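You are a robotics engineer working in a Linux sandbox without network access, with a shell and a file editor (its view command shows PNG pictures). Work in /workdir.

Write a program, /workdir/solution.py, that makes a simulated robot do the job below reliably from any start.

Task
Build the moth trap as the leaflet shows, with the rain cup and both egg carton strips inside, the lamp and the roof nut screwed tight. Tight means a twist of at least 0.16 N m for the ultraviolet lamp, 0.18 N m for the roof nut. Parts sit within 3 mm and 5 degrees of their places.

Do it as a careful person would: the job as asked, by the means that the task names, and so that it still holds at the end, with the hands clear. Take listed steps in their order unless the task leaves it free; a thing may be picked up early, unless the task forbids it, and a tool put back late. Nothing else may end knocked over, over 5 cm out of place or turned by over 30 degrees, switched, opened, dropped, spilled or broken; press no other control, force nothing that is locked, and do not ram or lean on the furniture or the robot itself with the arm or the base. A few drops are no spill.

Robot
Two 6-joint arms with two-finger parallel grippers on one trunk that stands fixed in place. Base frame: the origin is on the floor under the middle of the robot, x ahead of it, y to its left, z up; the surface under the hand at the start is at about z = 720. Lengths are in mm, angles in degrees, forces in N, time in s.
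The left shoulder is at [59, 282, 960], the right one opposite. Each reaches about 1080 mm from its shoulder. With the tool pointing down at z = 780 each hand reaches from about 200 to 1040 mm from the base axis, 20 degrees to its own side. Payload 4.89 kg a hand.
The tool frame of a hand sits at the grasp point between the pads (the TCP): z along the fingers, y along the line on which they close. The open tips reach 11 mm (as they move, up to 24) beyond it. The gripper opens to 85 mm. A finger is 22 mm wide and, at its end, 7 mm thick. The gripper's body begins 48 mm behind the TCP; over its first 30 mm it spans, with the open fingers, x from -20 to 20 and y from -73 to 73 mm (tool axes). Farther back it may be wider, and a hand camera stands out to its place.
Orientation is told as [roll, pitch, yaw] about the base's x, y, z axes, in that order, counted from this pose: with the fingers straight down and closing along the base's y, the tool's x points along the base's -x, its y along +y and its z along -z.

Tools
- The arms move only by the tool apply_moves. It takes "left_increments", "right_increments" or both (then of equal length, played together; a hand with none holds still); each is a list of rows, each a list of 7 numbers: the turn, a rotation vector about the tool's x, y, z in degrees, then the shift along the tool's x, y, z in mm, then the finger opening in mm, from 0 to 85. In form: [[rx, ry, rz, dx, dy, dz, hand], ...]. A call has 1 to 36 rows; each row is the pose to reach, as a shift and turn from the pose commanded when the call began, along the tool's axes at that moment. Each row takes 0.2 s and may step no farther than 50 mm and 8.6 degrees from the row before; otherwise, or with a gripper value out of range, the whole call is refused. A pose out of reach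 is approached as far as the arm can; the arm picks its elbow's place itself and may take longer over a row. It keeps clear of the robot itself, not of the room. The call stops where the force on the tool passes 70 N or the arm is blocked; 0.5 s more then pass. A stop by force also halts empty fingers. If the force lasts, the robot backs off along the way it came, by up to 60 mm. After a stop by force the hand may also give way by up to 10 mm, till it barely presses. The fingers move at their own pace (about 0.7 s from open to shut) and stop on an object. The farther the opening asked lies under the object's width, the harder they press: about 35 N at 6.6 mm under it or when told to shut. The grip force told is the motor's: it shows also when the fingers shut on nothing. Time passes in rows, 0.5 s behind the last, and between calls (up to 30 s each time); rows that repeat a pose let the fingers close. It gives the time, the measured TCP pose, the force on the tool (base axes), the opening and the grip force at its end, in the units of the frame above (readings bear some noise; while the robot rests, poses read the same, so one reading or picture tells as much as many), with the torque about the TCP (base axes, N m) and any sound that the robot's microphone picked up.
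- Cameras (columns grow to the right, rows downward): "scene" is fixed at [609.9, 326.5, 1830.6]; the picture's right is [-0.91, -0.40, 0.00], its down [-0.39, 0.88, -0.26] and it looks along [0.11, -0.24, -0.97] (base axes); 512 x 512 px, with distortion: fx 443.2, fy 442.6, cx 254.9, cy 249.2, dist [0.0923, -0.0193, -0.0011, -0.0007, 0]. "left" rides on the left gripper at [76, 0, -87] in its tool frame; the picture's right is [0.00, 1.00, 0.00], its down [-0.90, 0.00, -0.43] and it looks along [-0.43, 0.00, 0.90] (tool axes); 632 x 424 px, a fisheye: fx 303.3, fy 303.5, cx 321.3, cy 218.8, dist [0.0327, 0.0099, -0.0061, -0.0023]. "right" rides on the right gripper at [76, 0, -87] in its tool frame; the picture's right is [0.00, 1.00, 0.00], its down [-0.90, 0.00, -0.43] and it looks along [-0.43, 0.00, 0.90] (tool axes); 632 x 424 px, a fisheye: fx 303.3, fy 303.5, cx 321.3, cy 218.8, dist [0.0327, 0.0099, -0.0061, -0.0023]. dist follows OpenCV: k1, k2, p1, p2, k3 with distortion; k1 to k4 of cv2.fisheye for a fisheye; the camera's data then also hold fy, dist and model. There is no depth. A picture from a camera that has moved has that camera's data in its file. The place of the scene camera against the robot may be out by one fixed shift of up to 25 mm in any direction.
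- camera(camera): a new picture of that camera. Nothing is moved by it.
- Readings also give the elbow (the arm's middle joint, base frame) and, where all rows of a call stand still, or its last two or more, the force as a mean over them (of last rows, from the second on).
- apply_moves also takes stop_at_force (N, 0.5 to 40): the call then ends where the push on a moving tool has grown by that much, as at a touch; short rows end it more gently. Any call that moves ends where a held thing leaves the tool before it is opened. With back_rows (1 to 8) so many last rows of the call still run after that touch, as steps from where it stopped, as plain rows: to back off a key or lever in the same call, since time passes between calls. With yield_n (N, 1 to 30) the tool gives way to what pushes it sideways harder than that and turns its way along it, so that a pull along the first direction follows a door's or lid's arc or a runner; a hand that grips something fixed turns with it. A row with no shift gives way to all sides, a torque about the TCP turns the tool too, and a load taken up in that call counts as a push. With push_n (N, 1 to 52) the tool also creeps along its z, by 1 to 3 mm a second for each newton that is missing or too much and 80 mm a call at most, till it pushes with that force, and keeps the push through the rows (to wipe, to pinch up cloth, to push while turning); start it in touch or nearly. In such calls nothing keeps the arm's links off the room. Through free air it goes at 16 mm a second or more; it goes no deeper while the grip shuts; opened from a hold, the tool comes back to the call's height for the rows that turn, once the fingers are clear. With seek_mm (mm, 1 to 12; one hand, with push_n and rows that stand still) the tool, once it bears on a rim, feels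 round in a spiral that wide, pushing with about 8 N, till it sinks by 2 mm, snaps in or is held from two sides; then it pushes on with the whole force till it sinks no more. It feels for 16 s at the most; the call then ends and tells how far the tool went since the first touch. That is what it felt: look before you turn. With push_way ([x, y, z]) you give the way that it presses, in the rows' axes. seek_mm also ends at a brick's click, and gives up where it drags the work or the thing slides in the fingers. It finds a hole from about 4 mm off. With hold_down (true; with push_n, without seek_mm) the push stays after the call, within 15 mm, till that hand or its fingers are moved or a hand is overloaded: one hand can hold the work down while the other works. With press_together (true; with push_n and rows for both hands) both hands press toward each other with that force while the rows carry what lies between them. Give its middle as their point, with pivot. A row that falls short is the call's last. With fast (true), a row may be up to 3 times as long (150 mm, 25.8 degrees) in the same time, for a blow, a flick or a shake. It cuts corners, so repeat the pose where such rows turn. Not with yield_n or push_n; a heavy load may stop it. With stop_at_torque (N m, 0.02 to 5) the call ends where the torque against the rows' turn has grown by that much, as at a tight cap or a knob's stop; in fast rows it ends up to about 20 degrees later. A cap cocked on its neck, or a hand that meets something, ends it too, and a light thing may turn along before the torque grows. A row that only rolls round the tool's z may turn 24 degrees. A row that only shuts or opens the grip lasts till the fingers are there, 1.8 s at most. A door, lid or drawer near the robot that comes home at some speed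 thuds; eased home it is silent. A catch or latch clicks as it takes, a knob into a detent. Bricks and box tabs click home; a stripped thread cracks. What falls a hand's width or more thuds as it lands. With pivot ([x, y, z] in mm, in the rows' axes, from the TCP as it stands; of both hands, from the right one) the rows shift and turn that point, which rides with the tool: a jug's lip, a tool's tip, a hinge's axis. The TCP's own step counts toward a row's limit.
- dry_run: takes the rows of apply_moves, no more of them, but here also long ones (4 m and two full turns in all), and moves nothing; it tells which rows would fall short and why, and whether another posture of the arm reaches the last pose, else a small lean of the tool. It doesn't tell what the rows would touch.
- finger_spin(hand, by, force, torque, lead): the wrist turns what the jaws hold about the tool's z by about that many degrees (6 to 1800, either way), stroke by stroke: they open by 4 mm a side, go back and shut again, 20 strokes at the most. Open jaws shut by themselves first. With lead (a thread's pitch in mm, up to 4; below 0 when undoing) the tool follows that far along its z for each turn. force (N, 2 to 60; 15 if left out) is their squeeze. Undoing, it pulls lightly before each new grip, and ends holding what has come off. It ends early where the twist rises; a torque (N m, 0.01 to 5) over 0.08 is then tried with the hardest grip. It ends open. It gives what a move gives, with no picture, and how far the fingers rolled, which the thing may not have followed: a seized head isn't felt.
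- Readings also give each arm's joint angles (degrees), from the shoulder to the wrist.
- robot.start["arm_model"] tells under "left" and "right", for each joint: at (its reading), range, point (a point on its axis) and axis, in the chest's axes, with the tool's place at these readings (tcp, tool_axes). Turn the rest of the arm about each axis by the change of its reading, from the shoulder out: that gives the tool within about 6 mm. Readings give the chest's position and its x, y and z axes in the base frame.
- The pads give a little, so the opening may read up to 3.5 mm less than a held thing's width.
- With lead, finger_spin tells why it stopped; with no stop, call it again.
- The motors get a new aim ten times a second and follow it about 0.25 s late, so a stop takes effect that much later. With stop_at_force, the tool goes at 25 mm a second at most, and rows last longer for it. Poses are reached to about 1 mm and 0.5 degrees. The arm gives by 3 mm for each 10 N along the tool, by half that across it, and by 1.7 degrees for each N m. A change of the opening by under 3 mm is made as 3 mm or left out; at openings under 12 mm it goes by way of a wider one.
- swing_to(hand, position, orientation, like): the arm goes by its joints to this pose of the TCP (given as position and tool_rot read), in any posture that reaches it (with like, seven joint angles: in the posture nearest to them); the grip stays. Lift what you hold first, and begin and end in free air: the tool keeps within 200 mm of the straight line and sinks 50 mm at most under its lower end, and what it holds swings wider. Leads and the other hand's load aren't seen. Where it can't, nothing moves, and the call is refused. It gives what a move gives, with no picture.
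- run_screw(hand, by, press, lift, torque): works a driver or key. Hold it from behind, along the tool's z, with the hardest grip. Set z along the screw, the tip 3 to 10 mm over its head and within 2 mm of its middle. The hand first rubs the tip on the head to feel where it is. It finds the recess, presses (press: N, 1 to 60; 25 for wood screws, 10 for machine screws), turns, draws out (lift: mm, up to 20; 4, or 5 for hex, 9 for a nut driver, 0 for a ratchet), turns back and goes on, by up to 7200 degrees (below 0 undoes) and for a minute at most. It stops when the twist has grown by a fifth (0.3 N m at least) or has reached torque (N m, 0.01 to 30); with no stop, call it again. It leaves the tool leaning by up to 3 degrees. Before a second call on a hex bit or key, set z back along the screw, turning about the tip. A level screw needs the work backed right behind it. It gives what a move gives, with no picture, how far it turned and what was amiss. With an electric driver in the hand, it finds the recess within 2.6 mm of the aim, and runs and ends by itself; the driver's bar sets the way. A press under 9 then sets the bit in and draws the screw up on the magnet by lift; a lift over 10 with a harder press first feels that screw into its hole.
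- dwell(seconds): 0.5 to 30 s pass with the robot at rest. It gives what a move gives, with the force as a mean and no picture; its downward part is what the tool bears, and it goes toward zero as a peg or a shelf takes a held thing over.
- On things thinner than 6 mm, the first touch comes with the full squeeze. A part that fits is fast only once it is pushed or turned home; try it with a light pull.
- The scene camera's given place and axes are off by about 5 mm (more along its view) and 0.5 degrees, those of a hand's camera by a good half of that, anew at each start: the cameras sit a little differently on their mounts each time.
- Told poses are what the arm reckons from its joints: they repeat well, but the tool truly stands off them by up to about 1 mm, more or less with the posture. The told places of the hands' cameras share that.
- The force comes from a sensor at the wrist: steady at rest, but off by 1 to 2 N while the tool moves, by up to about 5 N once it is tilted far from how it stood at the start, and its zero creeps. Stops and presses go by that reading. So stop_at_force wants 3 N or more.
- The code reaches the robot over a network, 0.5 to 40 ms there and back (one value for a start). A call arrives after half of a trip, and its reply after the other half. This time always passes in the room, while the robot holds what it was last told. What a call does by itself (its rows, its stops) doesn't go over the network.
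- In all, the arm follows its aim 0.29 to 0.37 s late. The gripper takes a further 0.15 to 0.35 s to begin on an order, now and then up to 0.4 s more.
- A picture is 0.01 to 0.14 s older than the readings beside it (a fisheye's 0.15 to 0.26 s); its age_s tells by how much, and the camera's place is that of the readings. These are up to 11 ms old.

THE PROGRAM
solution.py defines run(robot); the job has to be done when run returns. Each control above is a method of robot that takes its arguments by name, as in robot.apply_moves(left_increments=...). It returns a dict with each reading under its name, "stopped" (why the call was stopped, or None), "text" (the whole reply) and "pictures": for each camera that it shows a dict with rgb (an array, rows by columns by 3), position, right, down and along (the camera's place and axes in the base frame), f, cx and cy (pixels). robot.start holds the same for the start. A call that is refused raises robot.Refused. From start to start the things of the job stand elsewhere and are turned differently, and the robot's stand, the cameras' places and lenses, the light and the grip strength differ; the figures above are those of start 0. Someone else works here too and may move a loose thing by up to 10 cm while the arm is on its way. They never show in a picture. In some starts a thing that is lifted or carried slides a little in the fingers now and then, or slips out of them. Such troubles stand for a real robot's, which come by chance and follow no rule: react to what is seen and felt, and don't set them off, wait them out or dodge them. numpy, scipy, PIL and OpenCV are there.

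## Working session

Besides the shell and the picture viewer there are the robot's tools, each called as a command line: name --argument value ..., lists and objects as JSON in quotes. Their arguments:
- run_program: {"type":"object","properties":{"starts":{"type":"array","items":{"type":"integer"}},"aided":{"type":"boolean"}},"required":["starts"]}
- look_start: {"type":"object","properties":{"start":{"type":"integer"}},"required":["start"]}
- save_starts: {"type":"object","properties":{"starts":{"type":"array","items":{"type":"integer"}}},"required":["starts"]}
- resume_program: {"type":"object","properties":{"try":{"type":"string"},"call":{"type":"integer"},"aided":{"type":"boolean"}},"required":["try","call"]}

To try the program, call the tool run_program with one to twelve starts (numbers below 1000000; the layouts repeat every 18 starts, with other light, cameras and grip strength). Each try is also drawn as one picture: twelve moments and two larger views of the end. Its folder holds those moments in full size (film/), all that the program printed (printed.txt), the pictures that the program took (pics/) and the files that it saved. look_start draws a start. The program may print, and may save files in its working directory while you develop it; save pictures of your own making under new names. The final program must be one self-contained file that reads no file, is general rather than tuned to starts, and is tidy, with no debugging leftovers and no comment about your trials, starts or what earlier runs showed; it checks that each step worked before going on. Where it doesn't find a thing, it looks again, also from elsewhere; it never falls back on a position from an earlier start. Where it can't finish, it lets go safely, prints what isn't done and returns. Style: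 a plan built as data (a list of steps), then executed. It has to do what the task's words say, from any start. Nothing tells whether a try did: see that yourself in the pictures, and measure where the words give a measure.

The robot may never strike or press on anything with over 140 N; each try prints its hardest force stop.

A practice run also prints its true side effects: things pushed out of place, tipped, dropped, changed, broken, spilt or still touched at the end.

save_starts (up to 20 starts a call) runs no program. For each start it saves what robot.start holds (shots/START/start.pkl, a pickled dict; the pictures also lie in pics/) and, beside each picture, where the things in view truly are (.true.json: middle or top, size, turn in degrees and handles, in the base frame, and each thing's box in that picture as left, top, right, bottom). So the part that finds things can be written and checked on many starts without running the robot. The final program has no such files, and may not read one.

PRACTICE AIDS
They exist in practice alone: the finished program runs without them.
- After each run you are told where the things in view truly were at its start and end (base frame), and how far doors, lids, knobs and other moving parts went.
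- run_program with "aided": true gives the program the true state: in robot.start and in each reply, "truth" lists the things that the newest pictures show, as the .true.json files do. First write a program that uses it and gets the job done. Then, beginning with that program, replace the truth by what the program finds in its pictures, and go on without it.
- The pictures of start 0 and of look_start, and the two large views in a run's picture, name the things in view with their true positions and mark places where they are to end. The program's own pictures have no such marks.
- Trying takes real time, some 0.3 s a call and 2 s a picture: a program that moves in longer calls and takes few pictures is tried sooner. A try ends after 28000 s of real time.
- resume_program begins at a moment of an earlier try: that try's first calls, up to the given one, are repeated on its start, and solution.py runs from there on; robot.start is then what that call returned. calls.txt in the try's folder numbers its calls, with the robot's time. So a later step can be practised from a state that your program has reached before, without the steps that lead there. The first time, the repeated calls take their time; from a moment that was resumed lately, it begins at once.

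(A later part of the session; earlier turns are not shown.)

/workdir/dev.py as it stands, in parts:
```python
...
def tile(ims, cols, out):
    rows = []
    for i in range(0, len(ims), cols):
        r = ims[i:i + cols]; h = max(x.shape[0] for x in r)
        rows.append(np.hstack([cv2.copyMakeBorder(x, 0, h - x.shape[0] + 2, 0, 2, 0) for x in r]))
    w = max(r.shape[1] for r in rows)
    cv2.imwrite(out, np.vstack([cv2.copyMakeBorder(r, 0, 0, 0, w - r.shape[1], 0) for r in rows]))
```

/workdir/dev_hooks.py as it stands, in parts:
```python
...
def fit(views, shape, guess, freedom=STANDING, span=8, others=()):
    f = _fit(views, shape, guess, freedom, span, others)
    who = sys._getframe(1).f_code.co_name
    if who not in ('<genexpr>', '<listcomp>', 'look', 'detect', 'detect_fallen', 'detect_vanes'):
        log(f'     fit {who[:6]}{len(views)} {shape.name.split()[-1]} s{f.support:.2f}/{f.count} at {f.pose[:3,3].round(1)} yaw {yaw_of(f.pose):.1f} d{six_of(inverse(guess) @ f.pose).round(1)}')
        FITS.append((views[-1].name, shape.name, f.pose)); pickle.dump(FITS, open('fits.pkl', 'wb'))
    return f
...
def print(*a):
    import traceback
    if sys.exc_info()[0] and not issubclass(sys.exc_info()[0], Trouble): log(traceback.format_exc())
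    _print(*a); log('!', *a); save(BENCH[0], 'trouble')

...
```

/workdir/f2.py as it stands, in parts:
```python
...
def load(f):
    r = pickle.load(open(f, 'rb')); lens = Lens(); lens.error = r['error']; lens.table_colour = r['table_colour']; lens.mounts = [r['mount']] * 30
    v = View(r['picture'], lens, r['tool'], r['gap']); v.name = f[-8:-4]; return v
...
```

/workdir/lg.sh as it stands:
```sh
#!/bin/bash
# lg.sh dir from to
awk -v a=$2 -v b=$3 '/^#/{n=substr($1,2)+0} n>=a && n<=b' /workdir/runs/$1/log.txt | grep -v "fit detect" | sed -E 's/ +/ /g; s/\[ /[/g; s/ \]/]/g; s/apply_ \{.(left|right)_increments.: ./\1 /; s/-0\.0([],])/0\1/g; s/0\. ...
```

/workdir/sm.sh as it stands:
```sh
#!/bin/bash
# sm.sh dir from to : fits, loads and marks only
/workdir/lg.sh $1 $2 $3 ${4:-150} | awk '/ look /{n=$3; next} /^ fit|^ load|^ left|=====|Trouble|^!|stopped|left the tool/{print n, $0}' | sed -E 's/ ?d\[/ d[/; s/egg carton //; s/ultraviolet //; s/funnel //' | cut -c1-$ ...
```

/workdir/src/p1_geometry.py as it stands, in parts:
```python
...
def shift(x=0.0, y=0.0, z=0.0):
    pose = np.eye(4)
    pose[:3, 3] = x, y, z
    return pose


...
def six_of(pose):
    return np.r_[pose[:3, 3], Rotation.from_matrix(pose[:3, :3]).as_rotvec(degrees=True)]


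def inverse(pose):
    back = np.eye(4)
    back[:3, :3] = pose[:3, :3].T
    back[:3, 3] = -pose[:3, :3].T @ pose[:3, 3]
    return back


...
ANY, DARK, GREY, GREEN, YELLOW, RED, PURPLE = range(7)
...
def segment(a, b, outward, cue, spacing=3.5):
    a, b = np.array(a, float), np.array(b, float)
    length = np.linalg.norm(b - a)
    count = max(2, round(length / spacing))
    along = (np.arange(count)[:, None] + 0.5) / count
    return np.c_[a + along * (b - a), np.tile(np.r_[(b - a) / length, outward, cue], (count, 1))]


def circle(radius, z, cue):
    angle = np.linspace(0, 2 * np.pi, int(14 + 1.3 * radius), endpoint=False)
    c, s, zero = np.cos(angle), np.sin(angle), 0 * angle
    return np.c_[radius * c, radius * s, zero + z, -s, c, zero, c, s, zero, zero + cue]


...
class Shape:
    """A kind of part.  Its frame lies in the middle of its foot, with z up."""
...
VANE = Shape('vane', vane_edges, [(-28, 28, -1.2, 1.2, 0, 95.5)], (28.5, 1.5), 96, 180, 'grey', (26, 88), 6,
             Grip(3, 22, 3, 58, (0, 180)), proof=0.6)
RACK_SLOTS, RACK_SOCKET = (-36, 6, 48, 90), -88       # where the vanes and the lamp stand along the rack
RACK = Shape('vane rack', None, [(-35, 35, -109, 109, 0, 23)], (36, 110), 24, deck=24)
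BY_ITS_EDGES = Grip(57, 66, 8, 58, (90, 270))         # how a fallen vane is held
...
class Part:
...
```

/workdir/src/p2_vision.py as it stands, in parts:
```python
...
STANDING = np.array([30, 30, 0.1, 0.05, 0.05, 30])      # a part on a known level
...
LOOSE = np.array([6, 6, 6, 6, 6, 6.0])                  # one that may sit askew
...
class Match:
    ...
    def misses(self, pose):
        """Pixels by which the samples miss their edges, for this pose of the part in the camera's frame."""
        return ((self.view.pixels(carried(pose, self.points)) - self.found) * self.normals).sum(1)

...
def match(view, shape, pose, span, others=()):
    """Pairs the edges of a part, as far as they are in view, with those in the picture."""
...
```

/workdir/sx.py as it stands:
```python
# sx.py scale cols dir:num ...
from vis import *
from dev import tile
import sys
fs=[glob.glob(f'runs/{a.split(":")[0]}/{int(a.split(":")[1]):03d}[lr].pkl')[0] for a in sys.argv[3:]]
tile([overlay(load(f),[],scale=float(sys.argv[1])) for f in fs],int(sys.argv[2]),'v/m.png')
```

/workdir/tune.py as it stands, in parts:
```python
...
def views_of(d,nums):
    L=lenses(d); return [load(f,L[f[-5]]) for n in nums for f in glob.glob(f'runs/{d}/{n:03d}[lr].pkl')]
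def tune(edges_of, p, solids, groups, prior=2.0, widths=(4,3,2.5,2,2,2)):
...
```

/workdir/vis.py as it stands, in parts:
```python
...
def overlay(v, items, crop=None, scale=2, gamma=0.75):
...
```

```bash
cd /workdir && ./lg.sh 030_start49 1020 1048 330 | cut -c1-330
```

```text
#1020 look 1020r
===== locate state 1020
 fit find_s3 nut s0.00/0 at [818.3 -424.9 720.4] yaw 0.7 d[0. 0. 0. 0. 0. 0.]
! locate roof nut True fallen [850.3 -425.4 728.3] tilt 175 5s
! truth [('nut',[850,-425.0,728.0],-49.0,180)]
! choose 342 120 1s None
! choose 342 40 1s ('right','lean',27,58,'to',array([734.,-507.,734.]),90)
#1021 t2336 right 15r [18.6,-23.1,77.0,5.5,-4.2,0,85.0]'} -> p[844.2 -421.7 918.7] rot[0. -27.4 -149.] F[-1. 0.3 1.6] T[-0.03 -0.23 0.06] gap85.1 gf0.0 
#1022 t2338 right 4r [0,0,0.1,55.1,6.3,84.5,85.0]'} -> p[855.8 -422.3 818.8] rot[0. -27.5 -148.9] F[-1.9 0.6 0.7] T[-0.07 -0.3 0.12] gap85.1 gf0.0 
#1023 look 1023r
 fit shut_o4 nut s0.97/144 at [849.6 -425.7 737.3] yaw -59.1 d[0.1 -0.2 -0.1 0.1 0.2 0.]
#1024 t2339 right 4r [0.3,0,0.1,18.9,-0.2,35.8,46.0]'} -> p[855.9 -422.1 778.6] rot[0. -27.5 -149.] F[-1.4 0.8 2.1] T[-0.08 -0.31 0.12] gap46.4 gf0.0 
#1025 t2341 right 8r [0.2,0,0,9.4,-0.1,17.9,46.0]','stop_at_force': 5} -> p[856. -422. 758.2] rot[0. -27.5 -148.9] F[-1.5 0.7 2.3] T[-0.05 -0.33 0.12] gap46.4 gf0.2 
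#1026 t2345 right 16r [0.3,0,0.1,4.5,-0.1,8.8,46.0]','stop_at_force': 4} -> p[855.9 -422.2 748.1] rot[-0.5 -27.7 -149.2] F[-2.3 1.5 1.9] T[-0.18 -0.41 0.17] gap46.4 gf0.0 
#1027 t2347 right 2r [0,0,0,0,0,0,20]'} -> p[856.1 -422.5 748.1] rot[-0.7 -27.4 -149.1] F[-2.3 1. 1.1] T[-0.14 -0.37 0.13] gap27.5 gf21.1 
#1028 t2349 right 7r [0,0,0,-13.8,-0.3,-26.6,20]','stop_at_force': 40} -> p[856.3 -421.3 778.] rot[-0.7 -27.4 -149.1] F[-2.3 0.9 0.5] T[-0.13 -0.32 0.12] gap27.5 gf22.0 
#1029 t2353 right 24r [-94.6,-73.2,-25.1,-52.1,-47.6,27.6,20]'} -> p[803.5 -411.2 797.1] rot[0.5 -79.1 -100.2] F[-4.3 -1.9 1.7] T[0.24 -0.14 0.47] gap27.5 gf21.9 right hand out of reach,approached as far as the arm can: row 16 (row 16: joint 5,6 at its end (1 is at the shoulder); short by 10.0 mm and 6.0 degrees); stops so far: 
! screw the roof nut on tight: the right arm was stopped: stopped in row 16 (right hand): the force on the tool passed its limit at 88 N (the readings are from after the stop); the commanded pose is now the measured one
===== trouble state 1029
#1030 t2354 right 36r [-116.3,-16.5,126.6,-6.1,-144.9,30.4,20]'} -> p[783. -408. 805.2] rot[-17.5 -83.2 -75.1] F[-9.1 -2.7 29.5] T[3.5 -0.03 1.16] gap27.5 gf21.6 right hand out of reach,approached as far as the arm can: row 3 (row 3: joint 5 at its end (1 is at the shoulder); short by 3.0 mm and 6.0 degrees); stops so far: 1,the
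#1031 t2356 right 36r [-105.6,-16.4,139.5,10.1,-121.8,15.8,20]'} -> p[770.5 -406.4 806.7] rot[-29.1 -83.4 -63.4] F[-5.8 -1.2 30.9] T[3.63 -0.33 0.9] gap27.5 gf21.6 right hand out of reach,approached as far as the arm can: row 1 (row 1: joint 5 at its end (1 is at the shoulder); short by 3.0 mm and 6.0 degrees); stops so far: 1,t
#1032 t2356 right 36r [-104.9,-17.7,140.9,13.4,-109.9,16.7,20]'} -> p[770.7 -406.2 807.1] rot[-31.2 -83.5 -61.1] F[-5.5 -3.3 29.9] T[3.32 -0.22 0.8] gap27.5 gf21.7 right hand out of reach,approached as far as the arm can: row 1 (row 1: joint 5 at its end (1 is at the shoulder); short by 2.0 mm and 6.0 degrees); stops so far: 1,t
#1033 t2357 right 36r [-104.6,-18.1,141.1,14.2,-110.1,16.6,20]'} -> p[771.3 -405. 808.7] rot[-36.9 -84. -55.2] F[2.7 -0.5 22.7] T[2.68 -0.81 -0.29] gap27.5 gf22.3 right hand out of reach,approached as far as the arm can: row 1 (row 1: joint 5 at its end (1 is at the shoulder); short by 2.0 mm and 6.0 degrees); stops so far: 1,th
#1034 t2358 right 36r [-103.5,-18.5,141.9,16.3,-110.5,17.3,20]'} -> p[771.6 -404.8 808.9] rot[-37.8 -84.1 -54.2] F[3.4 -1.6 21.7] T[2.52 -0.76 -0.39] gap27.5 gf21.3 right hand out of reach,approached as far as the arm can: row 1 (row 1: joint 5 at its end (1 is at the shoulder); short by 2.0 mm and 6.0 degrees); stops so far: 1,
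#1035 t2359 right 36r [-103.3,-18.6,142.0,16.6,-110.8,17.3,20]'} -> p[778.9 -403.2 811.8] rot[-48.4 -85.1 -41.7] F[-4.1 -2.1 4.2] T[0.44 0.05 0.57] gap27.5 gf22.0 right hand out of reach,approached as far as the arm can: row 1 (row 1: joint 5 at its end (1 is at the shoulder); short by 2.0 mm and 6.0 degrees); stops so far: 1,th
#1036 t2360 right 36r [-100.6,-20.7,142.4,20.3,-117.8,14.9,20]'} -> p[771.1 -404. 810.] rot[-38.2 -84.8 -54.3] F[6.5 -2.2 21.3] T[2.39 -1.1 -0.69] gap27.5 gf21.7 right hand out of reach,approached as far as the arm can: row 1 (row 1: joint 5 at its end (1 is at the shoulder); short by 3.0 mm and 6.0 degrees); stops so far: 1,the
#1037 t2361 right 36r [-102.6,-17.5,142.5,16.8,-110.2,18.9,20]'} -> p[771.2 -403.5 810.9] rot[-40.2 -85.2 -51.9] F[-0.4 -4.9 31.9] T[3.22 -0.64 0.23] gap27.5 gf21.9 right hand out of reach,approached as far as the arm can: row 1 (row 1: joint 5 at its end (1 is at the shoulder); short by 2.0 mm and 6.0 degrees); stops so far: 1,
#1038 t2362 right 36r [-101.8,-17.8,142.6,17.6,-110.4,18.5,20]'} -> p[780. -401.4 813.2] rot[-55. -85.8 -34.8] F[-10.8 -3.1 18.7] T[1.87 0.47 1.25] gap27.5 gf21.6 right hand out of reach,approached as far as the arm can: row 1 (row 1: joint 5 at its end (1 is at the shoulder); short by 2.0 mm and 6.0 degrees); stops so far: 1,th
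#1039 t2363 right 36r [-99.3,-20.7,142.8,21.4,-118.9,15.8,20]'} -> p[770.9 -401.7 812.5] rot[-48.9 -85.8 -43.7] F[2.7 -2. 29.] T[3.16 -1.05 -0.3] gap27.5 gf21.3 right hand out of reach,approached as far as the arm can: row 1 (row 1: joint 5 at its end (1 is at the shoulder); short by 3.0 mm and 5.0 degrees); stops so far: 1,the 
#1040 t2364 right 36r [-100.8,-17.3,143.7,19.3,-109.8,21.0,20]'} -> p[783.7 -399.6 815.1] rot[-65.8 -86.3 -23.3] F[-11.7 -4.8 18.] T[1.7 0.72 1.3] gap27.5 gf21.7 right hand out of reach,approached as far as the arm can: row 1 (row 1: joint 5,6 at its end (1 is at the shoulder); short by 2.0 mm and 5.0 degrees); stops so far: 1,t
#1041 t2364 right 36r [-95.9,-15.9,148.3,23.6,-116.9,16.1,20]'} -> p[783.6 -399.6 815.1] rot[-65.4 -86.3 -23.8] F[-11.3 -6.1 18.9] T[1.67 0.7 1.31] gap27.5 gf22.0 right hand out of reach,approached as far as the arm can: row 1 (row 1: joint 5,6 at its end (1 is at the shoulder); short by 3.0 mm and 6.0 degrees); stops so far: 1,
#1042 t2366 right 36r [-96.0,-15.8,148.3,23.5,-116.8,16.4,20]'} -> p[771.7 -400.1 813.8] rot[-55. -86.3 -37.] F[6.5 -3.4 22.8] T[2.37 -1.21 -0.64] gap27.5 gf21.7 right hand out of reach,approached as far as the arm can: row 1 (row 1: joint 5,6 at its end (1 is at the shoulder); short by 3.0 mm and 6.0 degrees); stops so far: 1,t
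#1043 t2366 right 36r [-99.6,-17.7,143.8,20.5,-110.6,21.2,20]'} -> p[769.7 -399.1 813.5] rot[-52.7 -86.3 -39.7] F[9.4 -1.5 24.9] T[2.83 -1.46 -0.98] gap27.5 gf21.9 right hand out of reach,approached as far as the arm can: row 1 (row 1: joint 5,6 at its end (1 is at the shoulder); short by 2.0 mm and 6.0 degrees); stops so far: 1
#1044 t2367 right 36r [-99.9,-17.2,143.9,19.9,-108.6,22.8,20]'} -> p[769.9 -397.7 813.5] rot[-51.5 -86.4 -41.] F[7.4 0. 30.2] T[3.47 -1.37 -0.82] gap27.5 gf22.3 right hand out of reach,approached as far as the arm can: row 1 (row 1: joint 5,6 at its end (1 is at the shoulder); short by 2.0 mm and 6.0 degrees); stops so far: 1,th
#1045 t2368 right 36r [-99.9,-17.0,143.8,19.6,-108.8,24.3,20]'} -> p[779.8 -396.3 815.] rot[-66.6 -86.1 -22.3] F[-12.8 -6.3 19.7] T[1.7 0.92 1.51] gap27.5 gf21.5 right hand out of reach,approached as far as the arm can: row 1 (row 1: joint 5,6 at its end (1 is at the shoulder); short by 2.0 mm and 6.0 degrees); stops so far: 1,t
! screw the roof nut on tight: the right arm fell short of its aim
===== trouble state 1045
#1046 t2369 right 36r [-95.9,-16.4,148.3,6.6,-108.3,6.5,20]'} -> p[780.6 -394.9 815.1] rot[-68.3 -85.9 -20.4] F[-8.8 -6.9 21.1] T[1.89 0.4 1.16] gap27.5 gf21.6 right hand out of reach,approached as far as the arm can: row 1 (row 1: joint 5,6 at its end (1 is at the shoulder); short by 2.0 mm and 6.0 degrees); stops so far: 1,the
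#1047 t2370 right 36r [-95.9,-16.9,148.4,7.2,-109.1,7.4,20]'} -> p[768.4 -395.2 814.3] rot[-63.6 -85.7 -27.7] F[-13.4 -4.9 22.5] T[2.12 0.77 1.54] gap27.5 gf21.4 right hand out of reach,approached as far as the arm can: row 1 (row 1: joint 5,6 at its end (1 is at the shoulder); short by 2.0 mm and 6.0 degrees); stops so far: 1,t
#1048 t2371 right 36r [-99.3,-19.4,144.3,5.6,-99.2,11.7,20]'} -> p[780.2 -393.2 815.] rot[-68.9 -85.9 -19.6] F[-5.1 -7.1 22.9] T[2.04 0.11 0.74] gap27.5 gf21.6 right hand out of reach,approached as far as the arm can: row 1 (row 1: joint 5,6 at its end (1 is at the shoulder); short by 2.0 mm and 6.0 degrees); stops so far: 1,the
```

```bash
cd /workdir && python -c "
import pickle
s=pickle.load(open('shots/0/start.pkl','rb'))
m=s['arm_model']['right']
print(type(m))
for k,v in (m.items() if isinstance(m,dict) else enumerate(m)): print(k,v)
"; ./lg.sh 030_start49 1029 1029 900 | cut -c150-900
```

```text
<class 'dict'>
at [1.07, 22.26, 0.0, 79.43, 101.71, 89.97, 1.03]
range [[-170.0, 170.0], [-95.0, 112.0], [0.0, 0.0], [2.0, 164.0], [-66.0, 273.0], [-170.0, 170.0], [-175.0, 175.0]]
point [[60.0, -420.0, 0.0], [57.4, -282.0, 0.0], [57.4, -282.0, 0.0], [220.8, -410.0, 393.3], [604.6, -402.9, 313.9], [602.3, -275.9, 313.9], [702.3, -274.0, 213.9]]
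axis [[0.0, 0.0, 1.0], [-0.0186, 0.9998, 0.0], [0.0, 0.0, 0.0], [-0.0186, 0.9998, 0.0], [0.0186, -0.9998, 0.0], [-0.9998, -0.0186, -0.0003], [0.0003, 0.0006, -1.0]]
slides [False, False, False, False, False, False, False]
tcp [702.3, -273.9, 71.9]
tool_axes [[-1.0, -0.0007, -0.0003], [-0.0007, 1.0, 0.0006], [0.0003, 0.0006, -1.0]]
p27.5 gf21.9 right hand out of reach,approached as far as the arm can: row 16 (row 16: joint 5,6 at its end (1 is at the shoulder); short by 10.0 mm and 6.0 degrees); stops so far: 1,the hardest at 88 N; stopped in row 16 (right hand): the force on the tool passed its limit at 88 N (the readings are from after the stop); the commanded pose is now the measured one
s are from after the stop); the commanded pose is now the measured one
```

```bash
cd /workdir && python sx.py 0.8 2 030_start49:507 030_start49:730 030_start49:438 030_start45:466 2>&1 | tail -1; ls runs/030_start49/4[34]*.pkl
```

```text
IndexError: list index out of range
runs/030_start49/432r.pkl
runs/030_start49/435r.pkl
runs/030_start49/440l.pkl
runs/030_start49/443l.pkl
runs/030_start49/447l.pkl
```

```bash
cd /workdir && python sx.py 0.8 2 030_start49:507 030_start49:730 030_start49:440 030_start45:466 2>&1 | tail -1
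```

```text
(no output)
```

View /workdir/v/m.png

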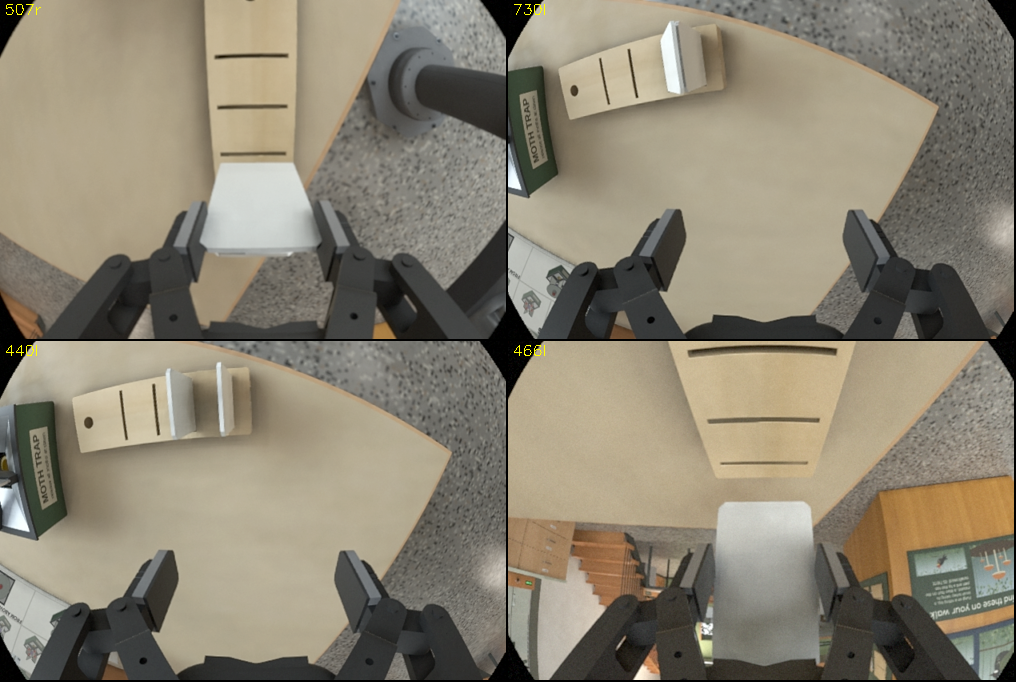

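```bash
cd /workdir && ./sm.sh 030_start48 160 200 200 | head -20;  ./sm.sh 030_start48 409 452 230 | head -30; python sx.py 0.8 2 030_start48:415 030_start48:429 030_start48:432 030_start48:500 2>&1 | tail -1
```

```text
160l  fit follow1 lamp s1.00/32 at [669.4 274.8 731.4] yaw -0.5 d[0.7 -1. 0. -0. 0. -0.]
163l  fit refine1 lamp s0.83/107 at [669.5 275.9 731.6] yaw -0.6 d[0. 1.1 0.2 -0. -0. -0.1]
163l  fit refine2 lamp s0.74/119 at [669.5 275.8 731.5] yaw -0.5 d[0.1 1.1 0.1 -0. -0. -0.]
167l  fit shut_o1 lamp s0.82/82 at [669.5 276. 732.] yaw -0.5 d[-0. -0. 0.4 -0. 0. -0.]
167l #168 t301 left 7r [0,0,0,0.1,0,-30,20]','stop_at_force': 40} -> p[669.8 276.1 855.2] rot[0. 0. -0.5] F[0.4 -0.1 0.] T[0.03 0.06 -0.01] gap18.2 gf0.2 stopped in row 7 (left hand): the held thing l
167l ! screw the lamp in tight: the lamp slipped out of the fingers
167l ===== trouble state 168
176l ===== locate state 176
176l  fit find_s3 lamp s0.78/293 at [669.4 275.6 731.6] yaw -0.5 d[-0.1 -0.4 0.1 -0. -0. -0.]
176l ! locate lamp True [669.4 275.6 792.6] tilt 0 2s
176l ! truth [('lamp',[670,276.0,793.0],-102.0,0)]
179l  fit follow1 lamp s0.97/31 at [669.7 275.7 731.6] yaw -0.5 d[0.3 0.1 0. -0. 0. -0.]
182l  fit refine1 lamp s0.81/105 at [669.5 275.7 732.2] yaw -0.8 d[-0.1 0. 0.6 -0. 0. -0.3]
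182l  fit refine2 lamp s0.84/135 at [669.6 275.7 732.1] yaw -0.8 d[-0.1 0. 0.5 -0. 0. -0.3]
186l  fit shut_o1 lamp s0.75/75 at [669.6 276.2 731.9] yaw -0.5 d[-0. -0. -0.2 0. 0. -0.]
186l #187 t329 left 7r [0,0,0,0,0.1,-30,20]','stop_at_force': 40} -> p[669.3 275.8 856.] rot[0.2 -0.1 -0.5] F[0.2 0.3 -0.4] T[-0.03 0.01 -0.01] gap18.2 gf0.1 stopped in row 7 (left hand): the held thi
186l ! screw the lamp in tight: the lamp slipped out of the fingers
186l ===== trouble state 187
195l ===== locate state 195
195l  fit find_s3 lamp s0.85/319 at [669.4 275.7 732.1] yaw -0.5 d[-0.2 -0.4 0. -0. -0. -0.]
 ! DROP vane [696. 366. 958.]
 ! stand vane 2 in its slot: the vane slipped out of the fingers
 ===== trouble state 410
417l ===== locate state 417
417l  fit find_s3 vane s0.19/33 at [696.1 367.3 726.3] yaw -15.8 d[0.5 1.1 -0. -0. 0. 0.1]
417l ! locate vane False fallen [695.2 365.6 1006.2] tilt 0 11s
417l ! truth [('vane',[719.0,447.0,774.0],-106.0,0),('vane',[708.0,408.0,774.0],-106.0,2),('vane',[700,383.0,786.0],-106.0,22),('vane',[695.0,124.0,846.0],-177.0,178)]
423l ===== locate state 423
423l  fit find_s3 vane s0.12/20 at [694.9 365.3 726.3] yaw -16.2 d[-0. -1.2 0. 0. 0. -0.3]
423l ! locate vane False fallen [695.2 365.6 1006.2] tilt 0 8s
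423l ! truth [('vane',[719.0,447.0,774.0],-106.0,0),('vane',[708.0,408.0,774.0],-106.0,2),('vane',[700,383.0,786.0],-106.0,22),('vane',[695.0,124.0,846.0],-177.0,178)]
429l ===== locate state 429
429l  fit find_s3 vane s0.60/50 at [695. 367.4 726.3] yaw -15.5 d[-0.5 0.9 0. -0. 0. 0.4]
429l ! locate vane True [695. 367.4 774.3] tilt 0 15s
429l ! truth [('vane',[719.0,447.0,774.0],-106.0,0),('vane',[708.0,408.0,774.0],-106.0,2),('vane',[700,383.0,786.0],-106.0,22),('vane',[695.0,124.0,846.0],-177.0,178)]
432l  fit follow1 vane s0.26/15 at [697.8 377.6 726.3] yaw -14.9 d[-0. 10.6 0. -0. -0. 0.6]
432l ! stand vane 2 in its slot: the vane is not where it was
432l ===== trouble state 432
439l ===== locate state 439
439l  fit find_s3 vane s0.20/34 at [695.7 368.1 726.3] yaw -15.4 d[0.4 0.9 -0. -0. 0. 0.]
439l ! locate vane False fallen [695. 367.4 774.3] tilt 0 12s
439l ! truth [('vane',[719.0,447.0,774.0],-106.0,0),('vane',[708.0,408.0,774.0],-106.0,2),('vane',[700,383.0,786.0],-106.0,22),('vane',[695.0,124.0,846.0],-177.0,178)]
445l ===== locate state 445
445l  fit find_s3 vane s0.15/25 at [694.8 365.8 726.3] yaw -16.2 d[0.3 -1.7 0. 0. 0. -0.8]
445l ! locate vane False fallen [695. 367.4 774.3] tilt 0 14s
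445l ! truth [('vane',[719.0,447.0,774.0],-106.0,0),('vane',[708.0,408.0,774.0],-106.0,2),('vane',[700,383.0,786.0],-106.0,22),('vane',[695.0,124.0,846.0],-177.0,178)]
451l ===== locate state 451
451l  fit find_s3 vane s0.60/50 at [695. 368.1 726.3] yaw -15.1 d[-0.2 0.6 0. -0. 0. 0.4]
451l ! locate vane True [695. 368.1 774.3] tilt 0 16s
451l ! truth [('vane',[719.0,447.0,774.0],-106.0,0),('vane',[708.0,408.0,774.0],-106.0,2),('vane',[700,383.0,786.0],-106.0,22),('vane',[695.0,124.0,846.0],-177.0,178)]
```

View /workdir/v/m.png

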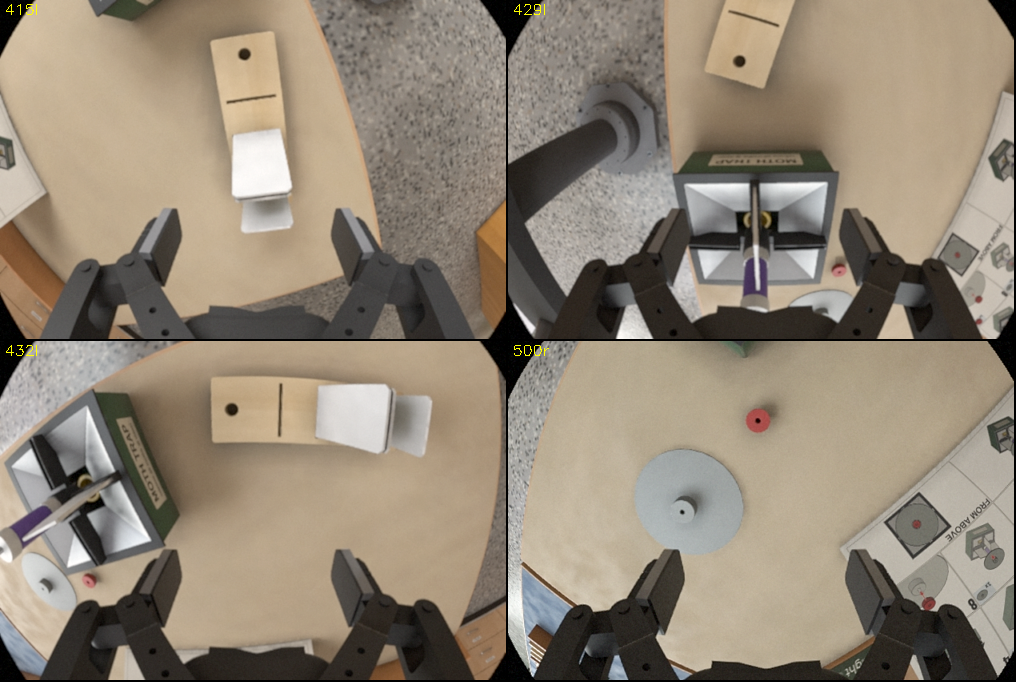

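```bash
cd /workdir && ./sm.sh 030_start48 500 560 200 | grep -v "find_s\|=====" | head -14;  ./sm.sh 030_start48 695 720 200 | head -20; grep -n "heard" runs/030_start48/log.txt | sed -E 's/(#[0-9]+ t[0-9]+).*-> (p\[[^]]*\]).*heard/\1 \2 heard/' | cut -c1-120 | head -20
```

```text
500r ! locate vane True fallen [1032.6 54.7 778.5] tilt 92 9s
500r ! truth [('vane',[719.0,447.0,774.0],-106.0,0),('vane',[708.0,408.0,774.0],-106.0,2),('vane',[700,383.0,786.0],-106.0,22),('vane',[695.0,124.0,846.0],-177.0,178)]
500r ! choose 0 8 0s None
500r ! choose 0 80 0s None
500r ! choose 0 72 0s None
500r ! choose 0 72 0s None
500r ! drag vane
522l ! locate vane False fallen [942.6 54.7 778.5] tilt 92 14s
522l ! truth [('vane',[719.0,447.0,774.0],-106.0,0),('vane',[708.0,408.0,774.0],-106.0,2),('vane',[700,383.0,786.0],-106.0,22),('vane',[606.0,120,846.0],-169.0,180)]
528l ! locate vane False fallen [942.6 54.7 778.5] tilt 92 14s
528l ! truth [('vane',[719.0,447.0,774.0],-106.0,0),('vane',[708.0,408.0,774.0],-106.0,2),('vane',[700,383.0,786.0],-106.0,22),('vane',[606.0,120,846.0],-169.0,180)]
537r ! locate vane True fallen [1025.8 48.3 786.4] tilt 93 11s
537r ! truth [('vane',[719.0,447.0,774.0],-106.0,0),('vane',[708.0,408.0,774.0],-106.0,2),('vane',[700,383.0,786.0],-106.0,22),('vane',[606.0,120,846.0],-169.0,180)]
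537r ! choose 0 8 0s None
695l ===== locate state 695
695l  fit find_s3 vane s0.86/150 at [707.4 409.2 725.7] yaw 163.2 d[-0.7 0.1 0. 0. 0. -0.5]
695l ! locate vane True [707.4 409.2 773.7] tilt 0 0s
695l ! truth [('vane',[720,450,774.0],-106.0,0),('vane',[708.0,410,774.0],-107.0,0),('vane',[691.0,356.0,745.0],-162.0,90),('vane',[606.0,120,846.0],-169.0,180)]
698l  fit follow1 vane s1.00/58 at [707.1 409.4 726.3] yaw 163.3 d[0.4 -0.1 0.6 0. -0. 0.1]
701l  fit refine1 vane s0.88/63 at [705.2 410.1 725.7] yaw 163.4 d[2. -0.1 0. -0. -0. 0.1]
701l  fit refine2 vane s0.97/126 at [707.1 409.5 726.2] yaw 163.4 d[-0. -0.1 0.5 0. -0. 0.1]
705l  fit shut_o1 vane s0.89/41 at [707.2 409.6 725.7] yaw 163.6 d[0. -0. -0.5 0. 0. -0.]
709l  fit follow1 lid s0.43/112 at [698.6 85.9 768.4] yaw 100.7 d[12.5 -4.2 0.4 0. -0. 7.9]
709l ! stand vane 3 in its slot: the lid is not where it was
709l ===== trouble state 709
712l #714 t1708 left 36r [-0.1,0.1,0.1,0,0.5,35.6,0]','stop_at_force': 6} -> p[683.6 326.3 828.8] rot[0.2 0.2 -16.8] F[0.2 0.4 1.1] T[-0.08 -0.03 0.08] gap2.9 gf39.6 stopped in row 27 (left hand): the
712l  left 6 [0.1 -0.6 21. -0.2 -0.2 -0.4] F [0.2 0.4 1.1] T [-0.08 -0.03 0.08] True
712l #717 t1717 left 36r [0.1,0.3,0.1,0.5,-0.2,35.4,0]','stop_at_force': 4} -> p[682. 320.6 828.9] rot[-0.2 0. -16.3] F[-0.1 0.5 0.9] T[-0.04 -0.02 0.08] gap2.9 gf39.7 stopped in row 25 (left hand): t
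712l  left 4 [-0.3 0.9 21.1 0.2 0. 0.1] F [-0.1 0.5 0.9] T [-0.04 -0.02 0.08] True
712l ! slid 3.1
712l #720 t1722 left 32r [0.2,-0.3,0.1,0.2,-0.2,30.1,0]','stop_at_force': 6} -> p[684.1 326. 828.8] rot[0.2 0.1 -16.3] F[-0.6 0.3 1.] T[-0.05 -0.05 0.07] gap2.9 gf39.5 stopped in row 8 (left hand): th
712l  left 6 [-0.6 -0.4 17.9 -0.2 -0.1 0.1] F [-0.6 0.3 1.] T [-0.05 -0.05 0.07] True
384:#283 t591 p[ 696.1  139.4 1040.7] heard: thud
1067:#410 t882 p[ 695.1  365.7 1040.7] heard: thud
5039:#688 t1661 p[ 705.9  409.1 1039.8] heard: thud
5367:#860 t1946 p[ 803.3 -124.5  978. ] heard: thud
```

```bash
cd /workdir && cat ed.py f2.py && sed -n 1,60p vis.py
```

```text
def sub(path, a, b, n=1):
    path = path if '/' in path or path.endswith('.py') else __import__('glob').glob(f'src/{path}*.py')[0]
    s = open(path).read(); assert s.count(a) == n, (path, a, s.count(a)); open(path, 'w').write(s.replace(a, b))
def between(path, start, end, new):
    path = path if '/' in path or path.endswith('.py') else __import__('glob').glob(f'src/{path}*.py')[0]
    s = open(path).read(); i = s.index(start); j = s.index(end, i) if end else len(s); open(path, 'w').write(s[:i] + new + s[j:])
# f2.py dir:state : offline locate + grip choice
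import pickle,sys,glob
exec(open('solution.py').read().replace("open('log.txt', 'w')","sys.stdout").replace("save(self, 'locate'); ","").replace("pickle.dump(FITS, open('fits.pkl', 'wb'))","0"))
class R: start=pickle.load(open('shots/8/start.pkl','rb'))
def load(f):
    r = pickle.load(open(f, 'rb')); lens = Lens(); lens.error = r['error']; lens.table_colour = r['table_colour']; lens.mounts = [r['mount']] * 30
    v = View(r['picture'], lens, r['tool'], r['gap']); v.name = f[-8:-4]; return v
tell=lambda *a:0
class Stop(Exception): pass
def shut_on_fallen(*a): raise Stop
def drag_out(b,p):
    w,h,t=choose_drag(b,p); _print('  drag',w.round(),h.side,round(tilt_of(t)),round(yaw_of(t))); raise Stop
for a in sys.argv[1:]:
    d,n=a.split(':'); b=Bench(R()); st=pickle.load(open(f'runs/{d}/state_{n}.pkl','rb'))
    b.table,b.table_room=st['table'],st['room']; b.parts=[Part(SHAPES[k],*(r if len(r)==5 else (*r[:3],False,r[3]))) for k,*r in st['parts']]
    part=[p for p in b.parts if p.lost][-1]; part.fallen=not part.fitted
    views=[load(f) for f in [f for f in sorted(glob.glob(f'runs/{d}/[0-9]*[lr].pkl')) if int(f[-8:-5])<=int(n)][-3:]]
    _print(a)
    if b.locate(views,part,*part.middle[:2]) and part.fallen:
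        try: stand_up(b,part,views)
        except (Stop,Trouble) as e: _print('  ->',e or 'go')
exec(open('/workdir/src/p1_geometry.py').read()); exec(open('/workdir/src/p2_vision.py').read())
import pickle, json, glob, time
np.set_printoptions(precision=2, suppress=True, linewidth=200)
def oldview(f, lens):
    r = pickle.load(open(f, 'rb')); tp, tR, side, w = r['tool']; T = np.eye(4); T[:3, :3] = tR; T[:3, 3] = tp
    return View(r['pictures'][side], lens, T, w)
def truth(s):
    T = {}
    for c in ('scene', 'left', 'right'):
        for t in json.load(open(f'/workdir/shots/{s%18}/pics/000_{c}.true.json'))['things']: T[(t['name'], tuple(t['centre']))] = t
    return list(T.values())
def load(f, lens=None):
    r = pickle.load(open(f, 'rb'))
    if lens is None:
        lens = Lens(); lens.error = r['error']; lens.table_colour = r['table_colour']; lens.mounts = [r['mount']] * 30
    v = View(r['picture'], lens, r['tool'], r['gap']); v.name = f.split('/')[-1][:-4]
    return v
def overlay(v, items, crop=None, scale=2, gamma=0.75):
    im = cv2.resize((255 * (v.rgb[:, :, ::-1] / 255) ** gamma).astype(np.uint8), None, fx=scale, fy=scale, interpolation=cv2.INTER_CUBIC)
    for sh, pose in items:
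        eye = v.pose[:3, 3]; e = sh.edges(carried(inverse(pose), eye)); p = carried(pose, e[:, :3])
        p = p[v.shows(p) & ~hidden(eye, p, pose, sh.solids)]
        for u in v.project(p): cv2.circle(im, tuple(int(round(((c + .5) * scale - .5) * 16)) for c in u), 12, (0, 0, 255), -1, cv2.LINE_AA, 4)
    if crop: im = im[int(crop[1] * scale):int(crop[3] * scale), int(crop[0] * scale):int(crop[2] * scale)].copy()
    cv2.putText(im, v.name, (4, 14), 0, 0.5, (0, 255, 255), 1)
    return im
```

```bash
cd /workdir && cat > h1.py <<'EOF'
from vis import *
def mk(hw, hl, r):
    def edges(_):
        sides = [segment((-26, y + s * hw, 24), (26, y + s * hw, 24), (0, s, 0), DARK) for y in RACK_SLOTS for s in (-1, 1)]
        ends = [segment((s * hl, y - 1, 24), (s * hl, y + 1, 24), (s, 0, 0), DARK, 0.7) for y in RACK_SLOTS for s in (-1, 1)]
        return np.vstack(sides + ends + [circle(r, 24, DARK) + np.r_[0, RACK_SOCKET, np.zeros(8)]])
    return Shape('r', edges, RACK.solids)
for d, st, ns in (('030_start45', 452, (466, 520, 574)), ('030_start49', 435, (440, 507, 730)), ('030_start48', 410, (415, 432)), ('030_start45', 633, (629,631,633))):
    S = pickle.load(open(f'runs/{d}/state_{st}.pkl', 'rb'))
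    rack = [p[1] for p in S['parts'] if p[0] == 'vane rack'][0]
    vanes = [Part(VANE, p[1]) for p in S['parts'] if p[0] == 'vane' and not p[2] and not p[4] and not p[3]]
    for n in ns:
        f = glob.glob(f'runs/{d}/{n:03d}[lr].pkl')
        if not f: continue
        v = load(f[0]); out = []
        for hw, hl, r in ((1.8, 29, 6.5), (2.1, 29.5, 7), (2.5, 30, 7.5)):
            g = fit([v], mk(hw, hl, r), rack, STANDING, 12, vanes); out.append(f'{g.support:.2f}/{g.count} {six_of(inverse(rack) @ g.pose)[[0,1,5]].round(1)}')
        m = match(v, mk(2.1, 29.5, 7), g.pose, 2.5, vanes); miss = m.misses(inverse(v.pose) @ g.pose); sc = np.linalg.norm((v.pose - g.pose)[:3, 3]) / 303
        side = (np.abs(m.points[:, 0]) < 27) & (m.points[:, 1] > -60); hole = m.points[:, 1] < -60
        print(d, n, out, 'side', (-np.median(miss[side]) * sc).round(2), 'end', (-np.median(miss[~side & ~hole]) * sc).round(2), 'hole', (-np.median(miss[hole]) * sc).round(2) if hole.any() else '')
EOF
python h1.py
```

```text
030_start45 466 ['0.91/92 [2.1 0.3 0.2]', '0.85/85 [1.3 0.5 0.1]', '0.61/57 [ 1.5 -0.2  0.2]'] side 0.06 end 0.19 hole 
030_start45 520 ['0.90/88 [ 0.6  0.2 -0.2]', '0.81/79 [1.5 0.4 0.1]', '0.51/48 [ 1.4  0.  -0. ]'] side -0.39 end 0.23 hole 
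030_start45 574 ['0.91/98 [ 2.6  0.3 -0. ]', '0.70/76 [2.  0.5 0.1]', '0.56/60 [ 1.7  0.9 -0.1]'] side -0.17 end 0.36 hole 
030_start49 440 ['0.72/99 [-1.8  1.9  2.6]', '0.75/103 [-1.8  1.9  2.5]', '0.54/74 [-1.7  2.3  2.4]'] side -0.06 end -0.1 hole 0.04
030_start49 507 ['0.99/75 [1.  5.9 5.3]', '0.75/57 [1.2 6.  5.1]', '0.51/39 [1.6 6.8 5.1]'] side -0.47 end 0.36 hole 
030_start49 730 ['0.43/56 [5.7 4.6 1.9]', '0.48/63 [6.2 5.  1.4]', '0.49/64 [6.2 5.1 1.4]'] side 0.28 end 0.49 hole 0.05
030_start48 415 ['0.52/58 [ 1.2 -0.1  0. ]', '0.56/63 [ 1.6 -0.1 -0.3]', '0.30/35 [ 1.5 -0.6 -0. ]'] side -0.15 end 0.0 hole -0.2
030_start48 432 ['0.55/62 [ 1.3 -0.2 -0.3]', '0.55/63 [ 1.2 -0.2 -0.2]', '0.34/40 [ 0.8 -0.8  0.1]'] side -0.01 end -0.25 hole -0.26
030_start45 629 ['0.80/133 [ 1.5 -0.8  0.3]', '0.80/134 [ 1.6 -0.8  0.2]', '0.62/104 [ 1.9 -0.6  0.2]'] side -0.51 end -0.17 hole -0.08
030_start45 631 ['0.75/108 [ 1.7 -0.1  0.1]', '0.76/110 [ 1.8 -0.   0.1]', '0.45/65 [ 1.9 -0.9  0.1]'] side 0.14 end -0.01 hole 
030_start45 633 ['0.83/137 [ 1.1 -0.9  0.2]', '0.83/139 [ 1.2 -1.   0.1]', '0.74/123 [ 1.5 -1.2 -0. ]'] side -0.09 end 0.0 hole -0.16
```

```bash
cd /workdir && cat > h2.py <<'EOF'
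from vis import *
from dev import tile
ims=[]
for d, st, n in (('030_start45', 516, 466), ('030_start45', 570, 520), ('030_start49', 557, 507), ('030_start49', 557, 561)):
    S = pickle.load(open(f'runs/{d}/state_{st}.pkl', 'rb'))
    g = [h[5][0] for h in S['hands'] if h[4] is not None][0]
    v = load(glob.glob(f'runs/{d}/{n:03d}[lr].pkl')[0])
    for span in (5, 8, 12):
        f = fit([v], VANE, v.tool @ g, LOOSE / 2, span)
        print(d, n, span, f'{f.support:.2f}/{f.count}', six_of(inverse(v.tool @ g) @ f.pose).round(1), 'foot', ((f.pose - v.tool @ g) @ shift(z=96 * ((v.tool @ g)[2, 2] < 0)))[:3, 3].round(1))
    ims.append(overlay(v, [(VANE, f.pose)], (170, 120, 470, 424), 1.5))
tile(ims, 4, 'v/m.png')
EOF
python h2.py
```

```text
030_start45 466 5 0.97/36 [ 0.8  1.   0.8 -0.   0.4  0.4] foot [0.6 1.1 0.9]
030_start45 466 8 0.95/36 [0.8 1.  0.8 0.1 0.4 0.3] foot [0.6 1.1 0.9]
030_start45 466 12 0.95/36 [0.8 1.  0.8 0.1 0.4 0.3] foot [0.6 1.1 0.8]
030_start45 520 5 0.92/36 [ 0.8  0.9  0.6 -0.3  0.5  0.8] foot [0.6 1.  0.6]
030_start45 520 8 0.95/36 [ 0.8  0.8  0.7 -0.5  0.5  0.9] foot [0.6 0.9 0.7]
030_start45 520 12 0.95/36 [ 0.8  0.8  0.7 -0.5  0.5  0.9] foot [0.6 0.9 0.7]
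030_start49 507 5 0.63/42 [-2.6  1.2  0.   1.5  1.8  1.7] foot [-2.8  0.2  0. ]
030_start49 507 8 0.97/62 [-1.9  1.   0.6  1.7 -1.1 -0.3] foot [-2.1  0.2  0.6]
030_start49 507 12 0.86/57 [-1.  -3.4 -3.5 -3.4 -2.2 -1. ] foot [ 0.4 -3.6 -3.5]
030_start49 561 5 1.00/63 [-2.5  0.9  0.6  1.6 -0.7 -0.3] foot [-2.6 -0.1  0.7]
030_start49 561 8 0.95/60 [-2.5  0.1  2.7  0.4 -0.8 -0.5] foot [-2.3 -0.9  2.8]
030_start49 561 12 0.95/60 [-2.5  0.1  2.7  0.4 -0.8 -0.5] foot [-2.3 -0.9  2.8]
```

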